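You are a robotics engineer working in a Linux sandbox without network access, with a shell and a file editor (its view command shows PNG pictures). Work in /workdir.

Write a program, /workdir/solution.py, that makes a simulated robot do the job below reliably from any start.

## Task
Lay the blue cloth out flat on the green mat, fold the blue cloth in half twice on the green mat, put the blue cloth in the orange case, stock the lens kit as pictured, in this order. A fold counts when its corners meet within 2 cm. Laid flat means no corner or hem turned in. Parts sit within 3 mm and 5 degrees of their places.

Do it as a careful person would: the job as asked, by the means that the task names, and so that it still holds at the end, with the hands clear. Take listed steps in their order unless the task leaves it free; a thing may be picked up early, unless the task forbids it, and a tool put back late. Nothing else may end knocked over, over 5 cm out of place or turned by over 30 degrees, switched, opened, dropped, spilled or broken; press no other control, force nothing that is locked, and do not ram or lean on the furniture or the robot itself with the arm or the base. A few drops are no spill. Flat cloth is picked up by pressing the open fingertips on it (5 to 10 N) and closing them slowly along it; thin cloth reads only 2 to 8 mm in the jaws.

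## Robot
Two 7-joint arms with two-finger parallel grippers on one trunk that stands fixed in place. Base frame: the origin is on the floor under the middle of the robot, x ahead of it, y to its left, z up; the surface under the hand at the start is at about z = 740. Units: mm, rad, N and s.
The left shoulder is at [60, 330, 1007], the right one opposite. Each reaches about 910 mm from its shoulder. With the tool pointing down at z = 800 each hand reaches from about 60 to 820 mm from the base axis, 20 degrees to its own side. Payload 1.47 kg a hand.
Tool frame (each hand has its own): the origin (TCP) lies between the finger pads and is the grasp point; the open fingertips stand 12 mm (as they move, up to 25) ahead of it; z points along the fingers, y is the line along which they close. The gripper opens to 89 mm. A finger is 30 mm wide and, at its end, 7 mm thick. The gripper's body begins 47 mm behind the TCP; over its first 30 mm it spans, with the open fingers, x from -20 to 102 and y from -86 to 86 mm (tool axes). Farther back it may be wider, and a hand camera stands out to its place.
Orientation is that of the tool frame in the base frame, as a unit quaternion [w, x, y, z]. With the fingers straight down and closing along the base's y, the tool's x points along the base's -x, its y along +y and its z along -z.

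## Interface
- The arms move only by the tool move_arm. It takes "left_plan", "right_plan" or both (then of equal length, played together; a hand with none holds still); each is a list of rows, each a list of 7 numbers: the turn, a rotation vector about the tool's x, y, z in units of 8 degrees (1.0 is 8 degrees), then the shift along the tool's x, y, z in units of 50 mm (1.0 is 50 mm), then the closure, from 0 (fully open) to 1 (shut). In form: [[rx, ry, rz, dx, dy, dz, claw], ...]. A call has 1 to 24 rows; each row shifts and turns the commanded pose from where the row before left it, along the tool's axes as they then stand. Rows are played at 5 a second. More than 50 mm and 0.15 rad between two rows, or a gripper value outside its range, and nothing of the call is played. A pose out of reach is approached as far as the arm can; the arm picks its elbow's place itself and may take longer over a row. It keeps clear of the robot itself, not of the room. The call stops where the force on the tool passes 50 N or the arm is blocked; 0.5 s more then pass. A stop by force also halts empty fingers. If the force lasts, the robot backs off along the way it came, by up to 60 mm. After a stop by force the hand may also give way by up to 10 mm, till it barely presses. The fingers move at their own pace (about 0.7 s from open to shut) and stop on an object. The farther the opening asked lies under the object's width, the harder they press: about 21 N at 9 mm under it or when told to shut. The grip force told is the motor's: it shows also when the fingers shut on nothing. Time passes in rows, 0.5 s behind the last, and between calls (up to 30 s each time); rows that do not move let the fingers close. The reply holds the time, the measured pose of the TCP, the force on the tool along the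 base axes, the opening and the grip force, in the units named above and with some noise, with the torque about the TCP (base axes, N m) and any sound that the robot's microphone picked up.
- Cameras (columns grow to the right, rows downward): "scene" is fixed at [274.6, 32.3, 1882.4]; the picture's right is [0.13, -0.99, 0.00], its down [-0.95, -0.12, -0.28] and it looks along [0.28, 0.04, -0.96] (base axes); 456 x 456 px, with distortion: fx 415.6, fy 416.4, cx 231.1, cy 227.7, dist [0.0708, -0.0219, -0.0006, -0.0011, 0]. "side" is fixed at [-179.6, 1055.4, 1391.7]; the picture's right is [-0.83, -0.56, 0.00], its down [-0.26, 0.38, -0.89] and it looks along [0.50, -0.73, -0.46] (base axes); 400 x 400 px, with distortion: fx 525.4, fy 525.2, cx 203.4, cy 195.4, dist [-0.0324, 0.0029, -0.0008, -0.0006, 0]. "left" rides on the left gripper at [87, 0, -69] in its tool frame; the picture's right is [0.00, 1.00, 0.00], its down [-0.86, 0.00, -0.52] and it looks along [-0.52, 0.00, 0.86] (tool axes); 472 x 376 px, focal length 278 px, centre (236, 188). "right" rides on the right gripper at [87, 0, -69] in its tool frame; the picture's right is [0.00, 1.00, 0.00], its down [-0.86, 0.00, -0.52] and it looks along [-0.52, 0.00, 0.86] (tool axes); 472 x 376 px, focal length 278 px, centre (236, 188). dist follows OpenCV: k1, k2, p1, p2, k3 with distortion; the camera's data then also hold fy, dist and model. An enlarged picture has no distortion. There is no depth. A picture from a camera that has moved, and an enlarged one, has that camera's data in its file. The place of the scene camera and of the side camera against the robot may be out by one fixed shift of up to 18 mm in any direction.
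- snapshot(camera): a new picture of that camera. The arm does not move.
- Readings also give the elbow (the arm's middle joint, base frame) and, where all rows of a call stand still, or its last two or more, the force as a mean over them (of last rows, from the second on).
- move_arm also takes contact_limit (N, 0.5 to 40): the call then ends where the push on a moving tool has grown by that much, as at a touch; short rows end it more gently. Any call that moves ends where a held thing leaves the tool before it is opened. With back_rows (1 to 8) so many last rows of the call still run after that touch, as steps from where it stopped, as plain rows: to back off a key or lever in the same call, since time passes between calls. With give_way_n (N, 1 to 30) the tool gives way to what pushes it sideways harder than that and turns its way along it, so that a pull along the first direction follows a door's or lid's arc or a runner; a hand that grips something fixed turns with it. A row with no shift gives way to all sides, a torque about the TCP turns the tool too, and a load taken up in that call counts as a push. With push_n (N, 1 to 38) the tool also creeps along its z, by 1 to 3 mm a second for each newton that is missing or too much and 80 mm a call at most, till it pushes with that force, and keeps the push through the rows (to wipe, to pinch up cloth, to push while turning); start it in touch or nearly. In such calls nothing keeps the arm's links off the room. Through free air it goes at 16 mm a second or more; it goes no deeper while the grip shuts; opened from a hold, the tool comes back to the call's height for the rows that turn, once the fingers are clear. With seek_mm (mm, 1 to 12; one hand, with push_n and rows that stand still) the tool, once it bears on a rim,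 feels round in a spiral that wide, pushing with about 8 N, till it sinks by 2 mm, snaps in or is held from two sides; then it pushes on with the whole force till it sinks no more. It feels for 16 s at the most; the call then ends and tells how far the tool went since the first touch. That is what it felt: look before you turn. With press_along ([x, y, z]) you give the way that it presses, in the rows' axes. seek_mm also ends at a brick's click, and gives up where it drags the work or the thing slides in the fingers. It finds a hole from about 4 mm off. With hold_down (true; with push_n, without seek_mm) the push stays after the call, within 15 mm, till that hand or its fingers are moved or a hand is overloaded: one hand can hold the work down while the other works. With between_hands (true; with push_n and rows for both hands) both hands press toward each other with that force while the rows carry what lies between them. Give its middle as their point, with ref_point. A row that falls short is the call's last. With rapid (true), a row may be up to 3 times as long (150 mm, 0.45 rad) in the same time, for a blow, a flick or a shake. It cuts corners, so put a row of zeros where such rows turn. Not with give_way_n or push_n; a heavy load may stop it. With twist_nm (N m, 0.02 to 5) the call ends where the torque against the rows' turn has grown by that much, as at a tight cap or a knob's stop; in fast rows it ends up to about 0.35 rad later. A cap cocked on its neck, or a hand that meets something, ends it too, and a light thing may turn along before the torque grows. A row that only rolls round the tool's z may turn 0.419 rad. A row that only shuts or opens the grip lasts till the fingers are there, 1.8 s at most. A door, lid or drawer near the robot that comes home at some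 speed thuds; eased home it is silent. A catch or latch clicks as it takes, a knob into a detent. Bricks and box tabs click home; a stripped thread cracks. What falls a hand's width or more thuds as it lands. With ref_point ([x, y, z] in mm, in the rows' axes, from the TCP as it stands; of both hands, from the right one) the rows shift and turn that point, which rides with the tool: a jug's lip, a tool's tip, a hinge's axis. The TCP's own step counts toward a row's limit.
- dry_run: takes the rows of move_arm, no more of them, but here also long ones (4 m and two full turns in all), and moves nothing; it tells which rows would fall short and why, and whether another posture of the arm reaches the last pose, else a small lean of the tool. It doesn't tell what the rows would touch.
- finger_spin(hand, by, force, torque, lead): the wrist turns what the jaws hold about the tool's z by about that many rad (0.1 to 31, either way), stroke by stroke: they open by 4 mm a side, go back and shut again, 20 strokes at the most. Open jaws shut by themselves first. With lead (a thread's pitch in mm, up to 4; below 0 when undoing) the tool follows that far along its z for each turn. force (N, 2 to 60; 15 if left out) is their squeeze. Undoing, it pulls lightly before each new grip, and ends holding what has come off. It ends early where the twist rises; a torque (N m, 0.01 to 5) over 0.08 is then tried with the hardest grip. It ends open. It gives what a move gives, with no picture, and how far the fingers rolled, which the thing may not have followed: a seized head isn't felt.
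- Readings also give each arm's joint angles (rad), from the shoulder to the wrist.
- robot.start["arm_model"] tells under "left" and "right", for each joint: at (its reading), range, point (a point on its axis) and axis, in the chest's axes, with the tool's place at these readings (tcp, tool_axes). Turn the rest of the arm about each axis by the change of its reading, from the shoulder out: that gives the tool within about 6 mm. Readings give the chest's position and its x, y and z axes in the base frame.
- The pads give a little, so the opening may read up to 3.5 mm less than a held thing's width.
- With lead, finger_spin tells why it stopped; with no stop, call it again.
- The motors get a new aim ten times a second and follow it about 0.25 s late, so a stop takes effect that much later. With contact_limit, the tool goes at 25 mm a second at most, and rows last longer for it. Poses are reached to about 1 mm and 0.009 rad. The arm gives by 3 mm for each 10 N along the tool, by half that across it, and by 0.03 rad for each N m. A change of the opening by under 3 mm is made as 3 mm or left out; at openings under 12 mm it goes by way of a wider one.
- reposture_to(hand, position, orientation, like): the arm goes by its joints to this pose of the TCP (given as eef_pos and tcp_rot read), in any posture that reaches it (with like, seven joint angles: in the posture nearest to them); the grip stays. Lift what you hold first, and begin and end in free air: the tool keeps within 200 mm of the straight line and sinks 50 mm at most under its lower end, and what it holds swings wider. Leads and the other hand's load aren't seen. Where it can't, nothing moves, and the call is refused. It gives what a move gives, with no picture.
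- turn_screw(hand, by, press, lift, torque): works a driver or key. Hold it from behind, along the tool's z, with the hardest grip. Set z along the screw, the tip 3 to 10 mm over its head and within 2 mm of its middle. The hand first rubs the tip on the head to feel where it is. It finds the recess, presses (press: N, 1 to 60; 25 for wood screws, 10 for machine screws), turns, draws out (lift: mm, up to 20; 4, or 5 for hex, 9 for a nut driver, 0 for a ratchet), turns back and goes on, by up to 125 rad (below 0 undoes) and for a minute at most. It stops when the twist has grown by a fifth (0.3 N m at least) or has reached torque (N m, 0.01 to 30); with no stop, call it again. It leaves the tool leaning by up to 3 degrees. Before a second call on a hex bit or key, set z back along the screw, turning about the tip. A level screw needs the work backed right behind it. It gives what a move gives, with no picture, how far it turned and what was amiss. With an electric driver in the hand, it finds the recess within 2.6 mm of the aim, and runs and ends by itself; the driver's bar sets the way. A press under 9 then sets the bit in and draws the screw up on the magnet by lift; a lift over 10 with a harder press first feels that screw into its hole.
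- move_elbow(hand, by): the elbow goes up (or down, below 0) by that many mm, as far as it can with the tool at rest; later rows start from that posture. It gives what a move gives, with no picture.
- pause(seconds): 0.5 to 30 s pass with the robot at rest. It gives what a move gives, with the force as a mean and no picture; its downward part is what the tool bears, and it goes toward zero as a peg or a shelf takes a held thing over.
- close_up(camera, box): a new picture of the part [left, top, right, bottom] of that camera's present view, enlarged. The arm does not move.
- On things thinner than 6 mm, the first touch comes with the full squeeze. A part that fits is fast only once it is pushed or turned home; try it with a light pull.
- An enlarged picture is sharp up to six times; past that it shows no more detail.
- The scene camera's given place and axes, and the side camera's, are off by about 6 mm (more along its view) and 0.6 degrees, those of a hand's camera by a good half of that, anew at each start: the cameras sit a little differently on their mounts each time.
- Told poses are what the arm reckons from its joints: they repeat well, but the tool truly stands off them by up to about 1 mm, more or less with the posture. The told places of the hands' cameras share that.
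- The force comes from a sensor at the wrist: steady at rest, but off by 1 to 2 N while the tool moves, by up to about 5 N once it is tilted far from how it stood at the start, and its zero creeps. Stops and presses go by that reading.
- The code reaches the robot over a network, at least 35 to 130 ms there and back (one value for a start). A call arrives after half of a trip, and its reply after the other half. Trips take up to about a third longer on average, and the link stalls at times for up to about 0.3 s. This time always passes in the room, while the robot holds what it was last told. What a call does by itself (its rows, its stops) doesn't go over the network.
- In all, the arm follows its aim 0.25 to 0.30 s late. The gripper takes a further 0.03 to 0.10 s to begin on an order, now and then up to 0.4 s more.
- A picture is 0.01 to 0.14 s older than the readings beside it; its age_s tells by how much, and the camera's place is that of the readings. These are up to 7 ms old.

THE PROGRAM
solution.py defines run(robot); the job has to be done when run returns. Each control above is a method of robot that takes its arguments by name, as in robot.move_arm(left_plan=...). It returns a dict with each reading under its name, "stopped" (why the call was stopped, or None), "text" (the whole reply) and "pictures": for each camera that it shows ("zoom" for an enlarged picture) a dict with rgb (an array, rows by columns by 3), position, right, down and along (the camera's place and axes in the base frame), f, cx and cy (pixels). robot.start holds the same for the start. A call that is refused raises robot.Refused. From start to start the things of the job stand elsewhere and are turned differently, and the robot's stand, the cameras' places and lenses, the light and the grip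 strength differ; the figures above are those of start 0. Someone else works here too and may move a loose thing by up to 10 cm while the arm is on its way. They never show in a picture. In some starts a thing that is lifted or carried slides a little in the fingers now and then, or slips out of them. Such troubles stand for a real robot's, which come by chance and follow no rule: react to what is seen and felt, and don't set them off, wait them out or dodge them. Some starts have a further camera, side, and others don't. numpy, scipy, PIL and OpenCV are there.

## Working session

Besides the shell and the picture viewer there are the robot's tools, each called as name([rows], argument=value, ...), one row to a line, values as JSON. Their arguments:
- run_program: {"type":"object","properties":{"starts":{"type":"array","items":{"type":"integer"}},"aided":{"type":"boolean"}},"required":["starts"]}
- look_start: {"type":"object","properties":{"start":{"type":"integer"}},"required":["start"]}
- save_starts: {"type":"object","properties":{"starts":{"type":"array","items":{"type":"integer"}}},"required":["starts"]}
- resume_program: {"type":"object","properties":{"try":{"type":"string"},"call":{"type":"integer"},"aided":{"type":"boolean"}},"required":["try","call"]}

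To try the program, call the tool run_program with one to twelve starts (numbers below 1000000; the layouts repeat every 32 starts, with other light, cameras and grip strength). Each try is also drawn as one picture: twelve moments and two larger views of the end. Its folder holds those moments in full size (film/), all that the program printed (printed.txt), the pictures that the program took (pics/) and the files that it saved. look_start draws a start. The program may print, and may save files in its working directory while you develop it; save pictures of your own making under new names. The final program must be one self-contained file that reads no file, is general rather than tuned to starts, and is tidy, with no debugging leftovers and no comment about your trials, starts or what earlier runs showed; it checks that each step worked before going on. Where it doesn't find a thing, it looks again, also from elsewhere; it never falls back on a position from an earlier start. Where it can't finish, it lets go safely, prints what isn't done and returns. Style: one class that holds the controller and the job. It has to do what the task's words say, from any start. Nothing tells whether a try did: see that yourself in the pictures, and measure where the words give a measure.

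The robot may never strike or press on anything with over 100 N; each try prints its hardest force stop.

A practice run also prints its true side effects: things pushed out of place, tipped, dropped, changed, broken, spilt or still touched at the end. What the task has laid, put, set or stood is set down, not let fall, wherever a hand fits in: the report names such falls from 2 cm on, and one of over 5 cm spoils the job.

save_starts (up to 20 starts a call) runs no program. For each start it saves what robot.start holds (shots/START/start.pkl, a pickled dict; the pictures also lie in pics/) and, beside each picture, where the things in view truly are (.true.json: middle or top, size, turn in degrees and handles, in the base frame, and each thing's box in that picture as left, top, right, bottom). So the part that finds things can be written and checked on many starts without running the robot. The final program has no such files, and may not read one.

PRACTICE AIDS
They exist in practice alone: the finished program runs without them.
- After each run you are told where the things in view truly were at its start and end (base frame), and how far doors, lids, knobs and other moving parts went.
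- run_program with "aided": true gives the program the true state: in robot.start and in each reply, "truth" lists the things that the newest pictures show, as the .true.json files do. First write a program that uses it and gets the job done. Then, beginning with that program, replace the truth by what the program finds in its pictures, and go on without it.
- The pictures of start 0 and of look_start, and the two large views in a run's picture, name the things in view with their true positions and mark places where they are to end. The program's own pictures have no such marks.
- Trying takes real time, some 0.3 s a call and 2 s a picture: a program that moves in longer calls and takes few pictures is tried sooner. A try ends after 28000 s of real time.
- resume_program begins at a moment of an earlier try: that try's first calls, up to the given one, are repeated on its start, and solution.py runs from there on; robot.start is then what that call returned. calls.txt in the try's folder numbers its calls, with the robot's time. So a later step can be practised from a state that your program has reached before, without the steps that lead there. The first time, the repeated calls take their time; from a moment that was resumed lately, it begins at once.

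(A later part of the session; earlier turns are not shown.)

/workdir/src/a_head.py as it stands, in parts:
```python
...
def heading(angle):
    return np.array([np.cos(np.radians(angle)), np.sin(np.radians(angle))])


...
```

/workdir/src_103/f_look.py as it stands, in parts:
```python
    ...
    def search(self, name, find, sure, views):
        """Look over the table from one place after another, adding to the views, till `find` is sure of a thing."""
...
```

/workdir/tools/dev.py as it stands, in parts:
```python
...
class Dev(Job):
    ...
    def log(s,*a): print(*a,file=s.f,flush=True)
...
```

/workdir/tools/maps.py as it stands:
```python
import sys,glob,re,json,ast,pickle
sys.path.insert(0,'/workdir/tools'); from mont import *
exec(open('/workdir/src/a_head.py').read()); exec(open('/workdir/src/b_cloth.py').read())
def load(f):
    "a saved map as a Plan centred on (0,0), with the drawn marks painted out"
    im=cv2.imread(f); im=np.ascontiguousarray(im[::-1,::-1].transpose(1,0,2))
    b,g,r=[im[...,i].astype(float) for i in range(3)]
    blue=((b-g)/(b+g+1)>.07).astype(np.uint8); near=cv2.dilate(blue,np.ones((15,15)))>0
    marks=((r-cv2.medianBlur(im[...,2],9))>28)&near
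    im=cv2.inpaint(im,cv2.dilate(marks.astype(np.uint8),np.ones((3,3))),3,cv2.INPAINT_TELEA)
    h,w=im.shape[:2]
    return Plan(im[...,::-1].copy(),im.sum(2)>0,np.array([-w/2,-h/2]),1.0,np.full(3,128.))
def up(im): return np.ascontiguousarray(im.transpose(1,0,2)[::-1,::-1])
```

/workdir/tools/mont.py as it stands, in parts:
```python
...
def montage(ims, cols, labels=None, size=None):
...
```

View /workdir/view/a.png

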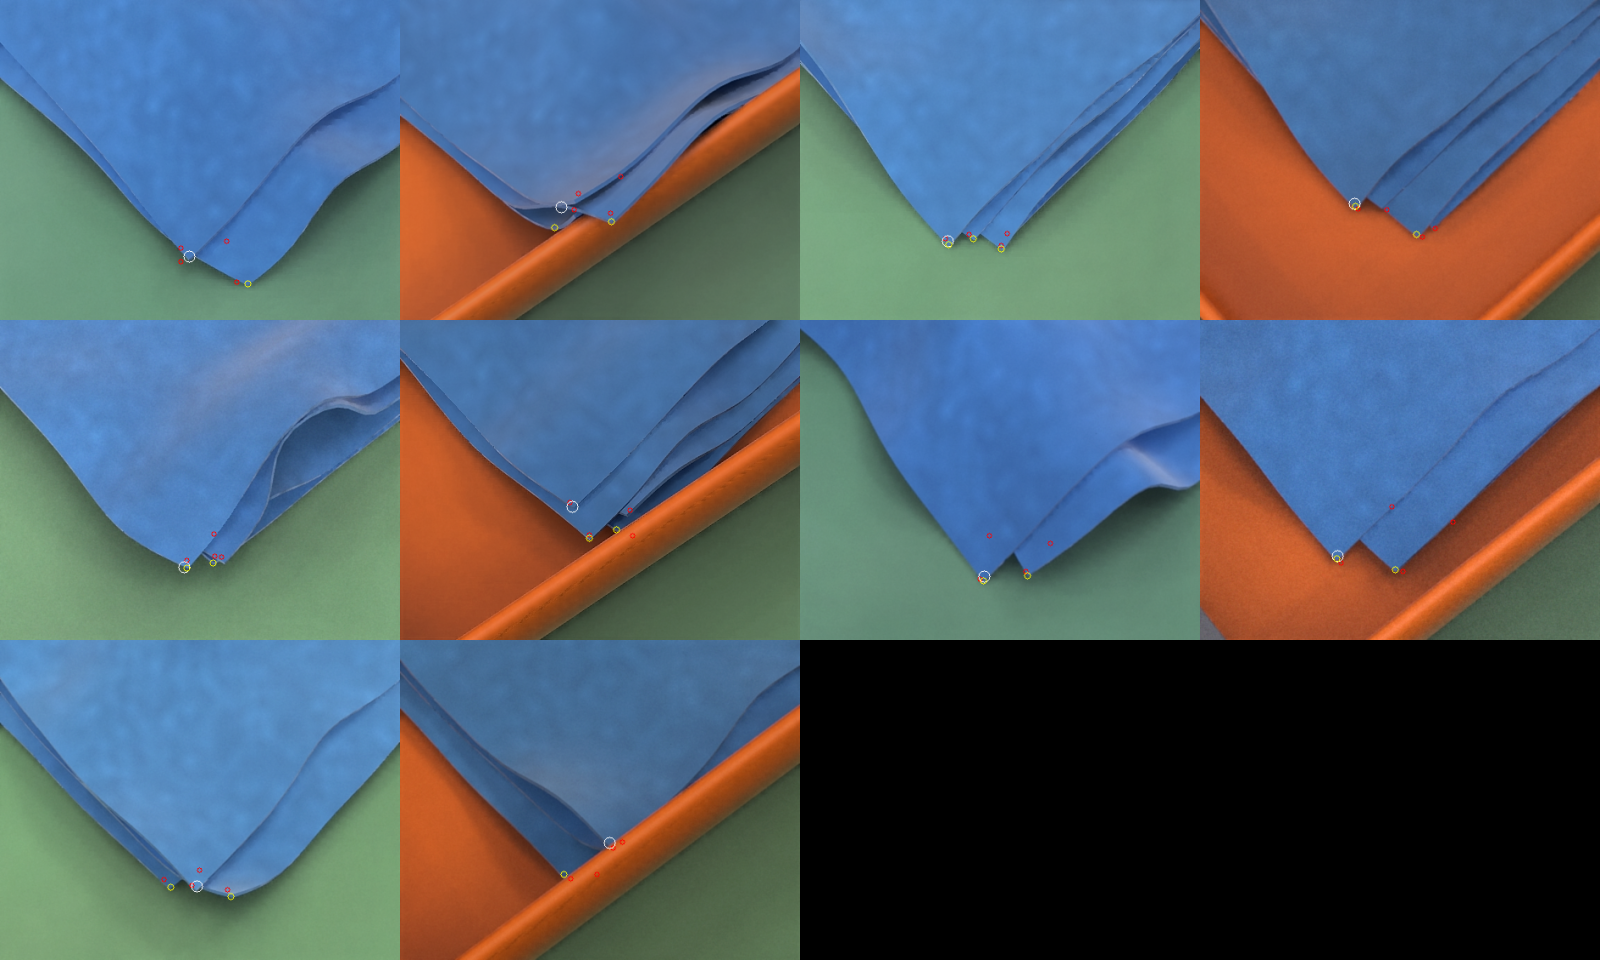

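```bash
cd /workdir && cat tools/t_looks.py; ls runs/103_start91 | grep look_at | tr '\n' ' '; echo; ls runs/103_start69 | grep look_at | tr '\n' ' '
```

```text
exec(open('/workdir/tools/maps.py').read())
ims=[];L=[]; per=int(sys.argv[1])
for spec in sys.argv[2:]:
    run,s,a=spec.split(':'); d=glob.glob('runs/%s_start%s'%(run,s))[0]; lines=open(d+'/log.txt').read().split('\n'); k=0
    for f in sorted(glob.glob(d+'/v*.jpg'),key=lambda f:int(f.split('/')[-1].split('_')[1])):
        n=int(f.split('/')[-1].split('_')[1])
        if n<int(a) or k>=per: continue
        i=[j for j,l in enumerate(lines) if l.startswith('%d '%n)][0]; nxt=[l.split()[2 if 'note' in l else 1][:7] for l in lines[i+2:i+14] if l.startswith('##')][:1]
        C=re.search(r'(\[\[.*\]\])',lines[i]); z=[c[2]-740 for c in ast.literal_eval(C[1])] if C else ''
        ims.append((lambda im:im[im.shape[0]//2-240:im.shape[0]//2+230,im.shape[0]//2-235:im.shape[0]//2+235])(cv2.imread(f))); L.append('%s:%d %s %s'%(s,n,*(nxt or ['']),str(z).replace(' ',''))); k+=1
    for _ in range(per-k): ims.append(np.zeros((9,9,3),np.uint8)); L.append('')
cv2.imwrite('view/a.png',montage(ims,per,L,(1960//per,1960//per)))
v02_42_look_at_clot.jpg v06_83_look_at_clot.jpg v10_125_look_at_clot.jpg v11_139_look_at_clot.jpg v12_148_look_at_clot.jpg v13_157_look_at_clot.jpg v16_177_look_at_clot.jpg v18_199_look_at_clot.jpg v21_220_look_at_clot.jpg v22_237_look_at_clot.jpg v24_254_look_at_clot.jpg v26_271_look_at_clot.jpg v30_313_look_at_clot.jpg v31_322_look_at_clot.jpg v32_337_look_at_clot.jpg v33_346_look_at_clot.jpg v34_361_look_at_clot.jpg v35_370_look_at_clot.jpg v36_384_look_at_clot.jpg v37_393_look_at_clot.jpg v38_408_look_at_clot.jpg v42_449_look_at_clot.jpg v43_464_look_at_clot.jpg v44_479_look_at_clot.jpg v45_493_look_at_clot.jpg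 v46_502_look_at_clot.jpg v47_511_look_at_clot.jpg v48_524_look_at_clot.jpg 
v02_73_look_at_clot.jpg v06_114_look_at_clot.jpg v07_128_look_at_clot.jpg v08_137_look_at_clot.jpg v09_146_look_at_clot.jpg v12_166_look_at_clot.jpg v14_187_look_at_clot.jpg v16_205_look_at_clot.jpg v19_227_look_at_clot.jpg v20_243_look_at_clot.jpg v23_273_look_at_clot.jpg v27_315_look_at_clot.jpg v28_324_look_at_clot.jpg v29_339_look_at_clot.jpg v30_348_look_at_clot.jpg v31_364_look_at_clot.jpg v32_373_look_at_clot.jpg v33_387_look_at_clot.jpg v34_396_look_at_clot.jpg v35_411_look_at_clot.jpg v39_452_look_at_clot.jpg v42_481_look_at_clot.jpg v44_498_look_at_clot.jpg v47_527_look_at_clot.jpg v49_544_look_at_clot.jpg v51_561_look_at_clot.jpg 
```

```bash
cd /workdir && python3 tools/t_looks.py 7 103:91:313 103:91:384 103:69:315 103:69:387 103:87:480 103:93:190 103:93:330
```

```text
(no output)
```

View /workdir/view/a.png

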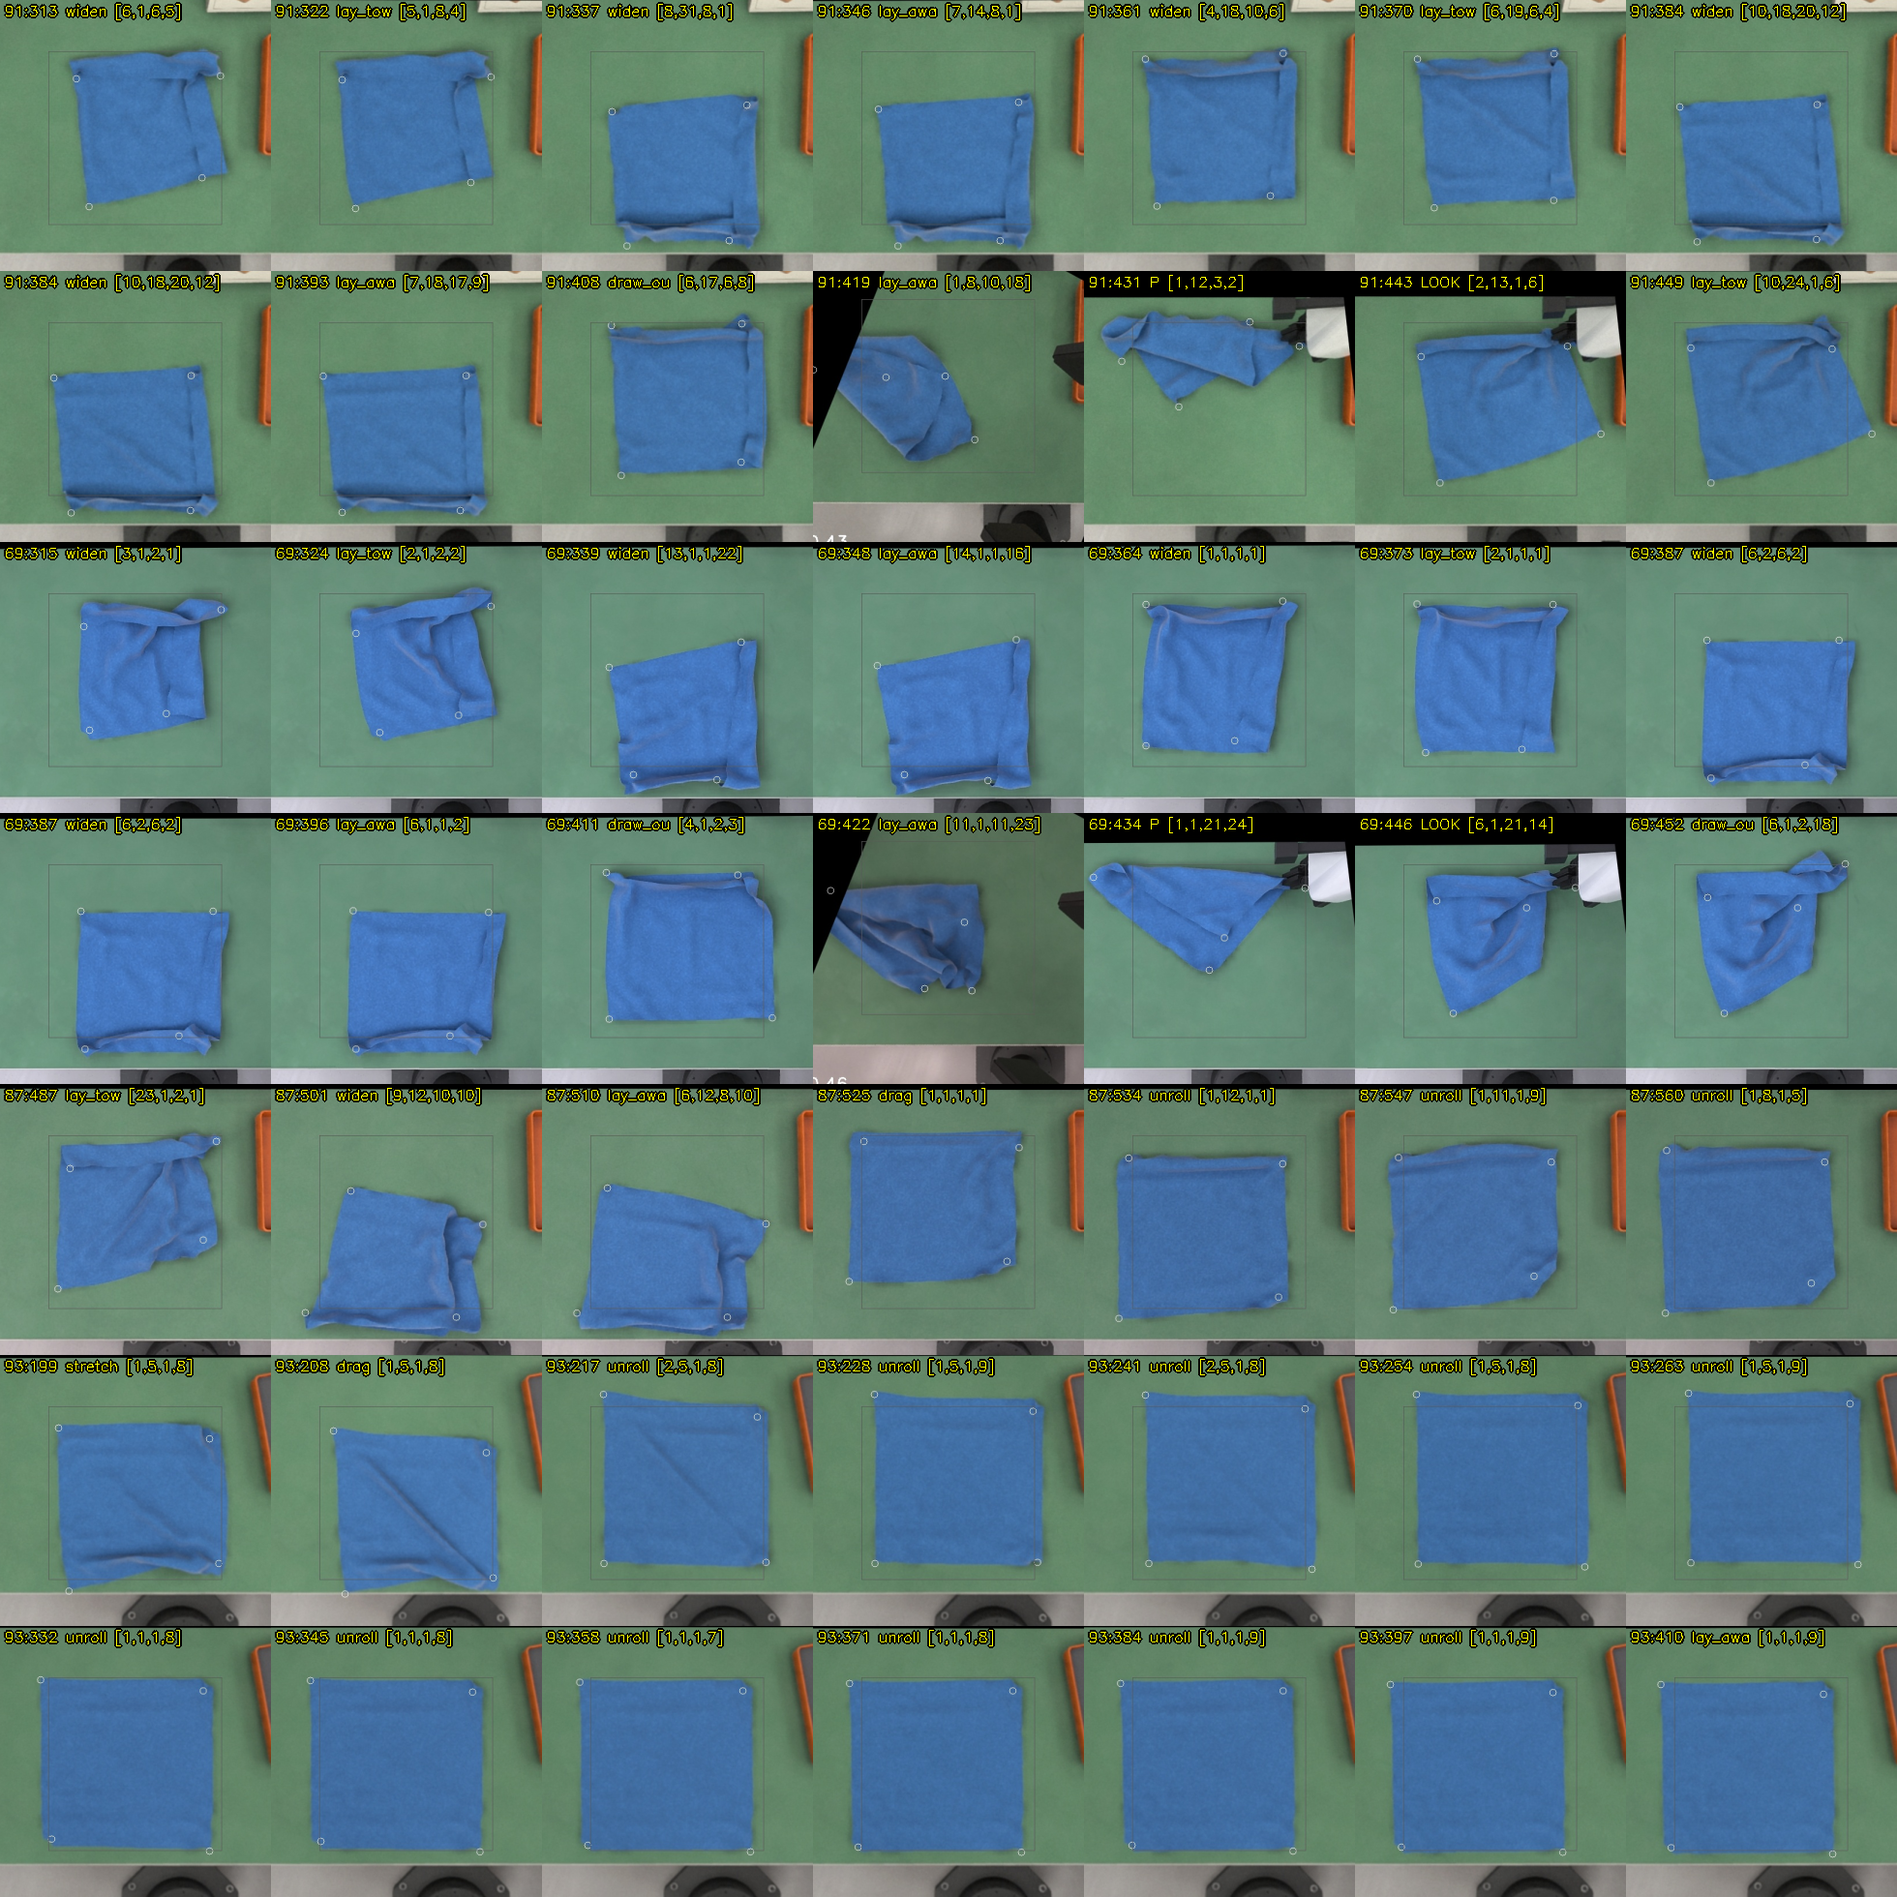

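```bash
cd /workdir && cat > tools/t_ear.py <<'E'
exec(open('/workdir/tools/maps.py').read())
ims=[];L=[]
for spec in sys.argv[1:]:
    run,s,*ns=spec.split(':'); d=glob.glob('runs/%s_start%s'%(run,s))[0]; lines=open(d+'/log.txt').read().split('\n')
    for n in ns:
        f=glob.glob(d+'/v*_%s_*.jpg'%n)[0]; im=cv2.imread(f); w=(im.min(2)>235); ys,xs=np.nonzero(w[:-60])
        for sx,sy in((1,-1),(-1,1),(1,1)):
            k=np.argmax(sx*xs+sy*ys); x,y=xs[k],ys[k]; c=im[y-40:y+40,x-40:x+40].astype(float); c=np.clip((c-30)*1.5,0,255).astype(np.uint8)
            ims.append(cv2.resize(c,(240,240),interpolation=cv2.INTER_CUBIC)); L.append('%s:%s'%(s,n))
cv2.imwrite('view/a.png',montage(ims,6,L,(240,240)))
E
python3 tools/t_ear.py 103:93:241:263:384:410 103:87:547:560; grep -E "close_up|## (stretch|lay|drag|note unroll|fold)" runs/103_start96/log.txt | tail -32 | cut -c1-120
```

```text
219 close_up [[715, 344, 746], [699, 65, 741], [431, 57, 743], [431, 348, 751]] 0.97 751.0
## note unroll 10.18
228 close_up [[716, 343, 746], [699, 62, 741], [433, 56, 743], [433, 346, 751]] 0.96 751.0
## stretch
237 close_up [[724, 340, 743], [715, 58, 741], [447, 48, 743], [439, 337, 751]] 0.95 752.0
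## note unroll 11.16
## note unroll 8.74
250 close_up [[728, 340, 747], [718, 60, 741], [450, 46, 743], [441, 335, 751]] 0.96 751.0
## stretch
259 close_up [[728, 340, 747], [733, 65, 741], [458, 39, 743], [443, 330, 751]] 0.96 751.0
## fold_once
279 close_up [[421, 226, 743], [360, -47, 748], [343, -48, 754], [427, 229, 758]] 0.51 758.0
## fold_again
300 close_up [[421, 226, 743], [433, 231, 744], [417, 231, 752], [426, 235, 745]] 0.26 762.0
322 close_up [[568, -65, 747], [588, -58, 747], [577, -57, 751], [573, -56, 753]] 0.24 771.0
327 close_up [[568, -65, 747], [588, -58, 747], [577, -57, 751], [573, -56, 753]] 0.24 771.0
334 close_up [[568, -65, 747], [588, -58, 747], [577, -57, 751], [573, -56, 753]] 0.24 771.0
340 close_up [[568, -65, 747], [588, -58, 747], [577, -58, 751], [573, -56, 753]] 0.24 771.0
345 close_up [[568, -65, 747], [588, -58, 747], [577, -58, 751], [573, -56, 753]] 0.24 771.0
352 close_up [[568, -65, 747], [588, -58, 747], [577, -58, 751], [573, -56, 753]] 0.24 771.0
358 close_up [[568, -65, 747], [588, -58, 747], [577, -58, 751], [573, -56, 753]] 0.24 771.0
363 close_up [[568, -65, 747], [588, -58, 747], [577, -58, 751], [573, -56, 753]] 0.24 771.0
370 close_up [[568, -65, 747], [588, -58, 747], [577, -58, 751], [573, -56, 753]] 0.24 771.0
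376 close_up [[568, -65, 747], [588, -58, 747], [577, -58, 751], [573, -56, 753]] 0.24 771.0
381 close_up [[568, -65, 747], [588, -58, 747], [577, -58, 751], [573, -56, 753]] 0.24 771.0
388 close_up [[568, -65, 747], [588, -58, 747], [577, -58, 751], [573, -56, 753]] 0.24 771.0
394 close_up [[568, -65, 747], [588, -58, 747], [577, -58, 751], [573, -56, 753]] 0.24 771.0
399 close_up [[568, -65, 747], [588, -58, 747], [577, -58, 751], [573, -56, 753]] 0.24 771.0
406 close_up [[568, -65, 747], [588, -58, 747], [577, -58, 751], [573, -56, 753]] 0.24 771.0
412 close_up [[568, -65, 747], [588, -58, 747], [577, -58, 751], [573, -56, 753]] 0.24 771.0
415 close_up [[568, -65, 747], [588, -58, 747], [577, -58, 751], [573, -56, 753]] 0.24 771.0
418 close_up [[568, -65, 747], [588, -58, 747], [577, -58, 751], [573, -56, 753]] 0.24 771.0
```

View /workdir/view/a.png

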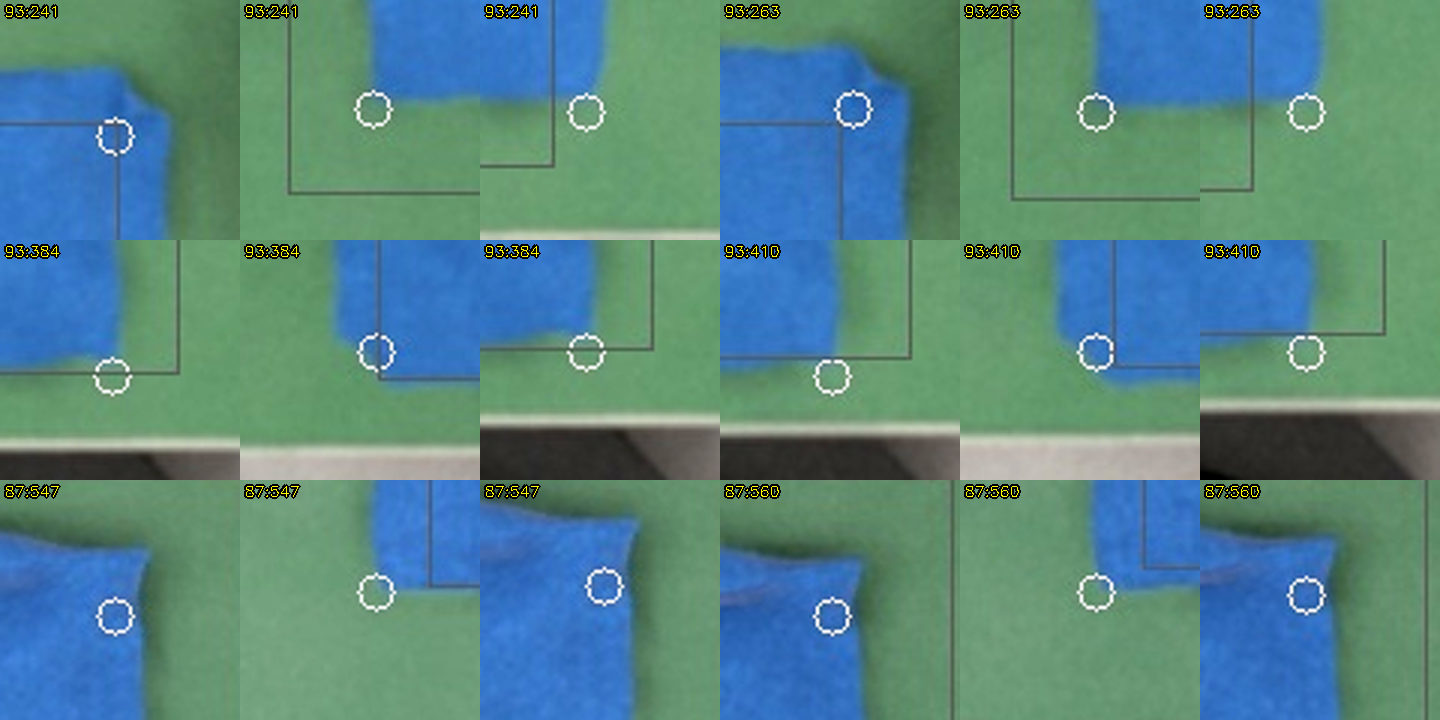

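```bash
cd /workdir && cat > tools/t_tang.py <<'E'
exec(open('/workdir/tools/maps.py').read())
ims=[];L=[]; per=int(sys.argv[1])
for spec in sys.argv[2:]:
    run,s,a,cnt=spec.split(':'); d=glob.glob('runs/%s_start%s'%(run,s))[0]; lines=open(d+'/log.txt').read().split('\n'); k=0
    for f in sorted(glob.glob(d+'/v*look_at*.jpg'),key=lambda f:int(f.split('/')[-1].split('_')[1])):
        n=int(f.split('/')[-1].split('_')[1])
        if n<int(a) or k>=int(cnt): continue
        i=[j for j,l in enumerate(lines) if l.startswith('%d '%n)][0]; seg=lines[i:i+25]
        im=cv2.imread(f); C=np.array(ast.literal_eval(re.search(r'(\[\[.*\]\])',lines[i])[1]))
        w=(im.min(2)>235); w[-60:]=0; ys,xs=np.nonzero(w); c=np.array([(xs.max()+xs.min())/2,(ys.max()+ys.min())/2]); m=(C[:,:2].max(0)+C[:,:2].min(0))/2
        g=[l for l in seg if 'feel<touch_down<pinch' in l]; ln=[l for l in seg if 'note length' in l]
        if g:
            p=ast.literal_eval(re.search(r'[LR](\[.*?\])',g[0])[1]); q=c+[-(p[1]-m[1]),-(p[0]-m[0])]; v=S.heading(p[3]+90)*25; v=np.array([-v[1],-v[0]])
            cv2.line(im,tuple((q-v).astype(int)),tuple((q+v).astype(int)),(0,0,255),2)
        x,y=np.clip(c.astype(int),170,490); ims.append(im[y-170:y+170,x-170:x+170]); L.append('%s:%d l%s'%(s,n,ln[0].split()[3][:3] if ln else '')); k+=1
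cv2.imwrite('view/a.png',montage(ims,per,L,(1960//per,1960//per)))
E
head -5 tools/maps.py; python3 tools/t_tang.py 7 103:89:100:13 103:69:452:6 103:87:230:7 103:96:40:4 103:91:220:4
```

```text
import sys,glob,re,json,ast,pickle
sys.path.insert(0,'/workdir/tools'); from mont import *
exec(open('/workdir/src/a_head.py').read()); exec(open('/workdir/src/b_cloth.py').read())
def load(f):
    "a saved map as a Plan centred on (0,0), with the drawn marks painted out"Traceback (most recent call last):
  File "/workdir/tools/t_tang.py", line 13, in <module>
    p=ast.literal_eval(re.search(r'[LR](\[.*?\])',g[0])[1]); q=c+[-(p[1]-m[1]),-(p[0]-m[0])]; v=S.heading(p[3]+90)*25; v=np.array([-v[1],-v[0]])
                                                                                                ^
NameError: name 'S' is not defined. Did you mean: 's'?
```

View /workdir/view/a.png

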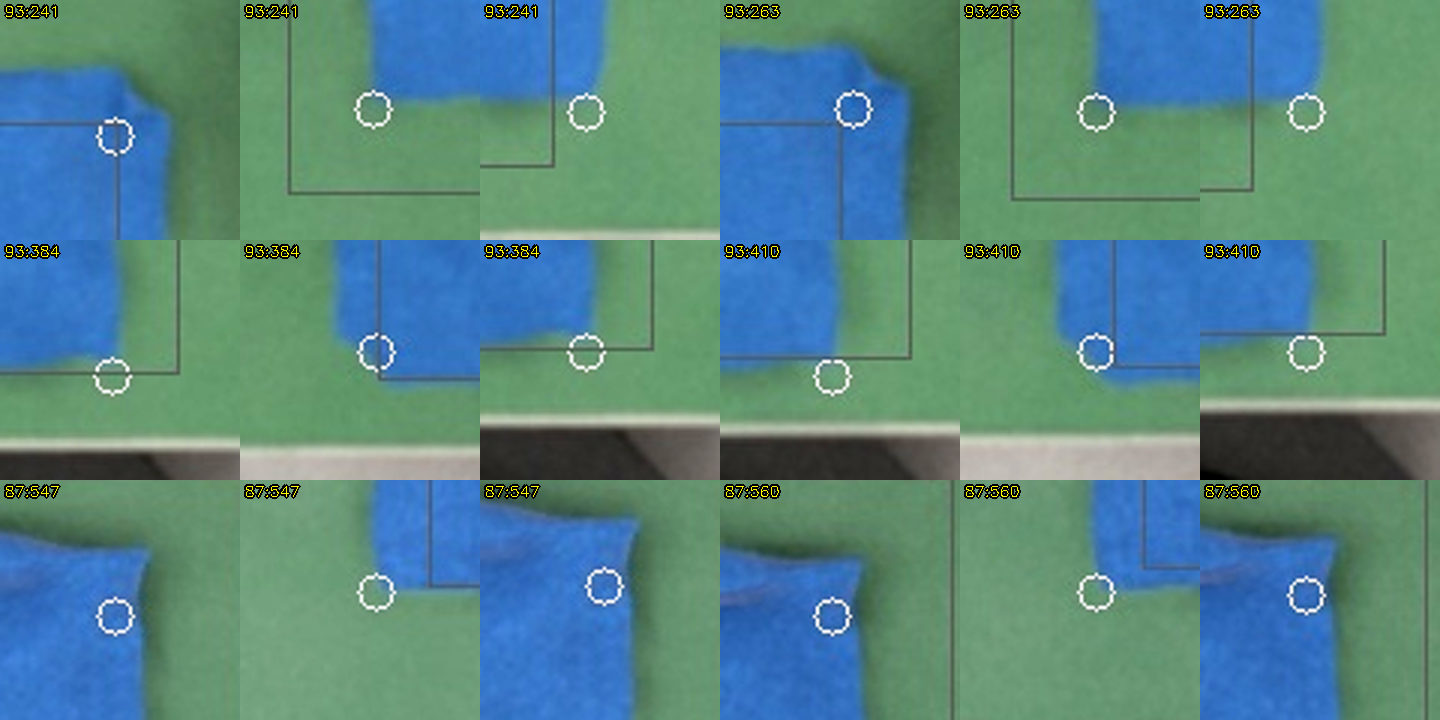

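```bash
cd /workdir && sed -i 's/S.heading/heading/' tools/t_tang.py && python3 tools/t_tang.py 7 103:89:100:13 103:69:452:6 103:87:230:7 103:96:40:4 103:91:220:4
```

```text
(no output)
```

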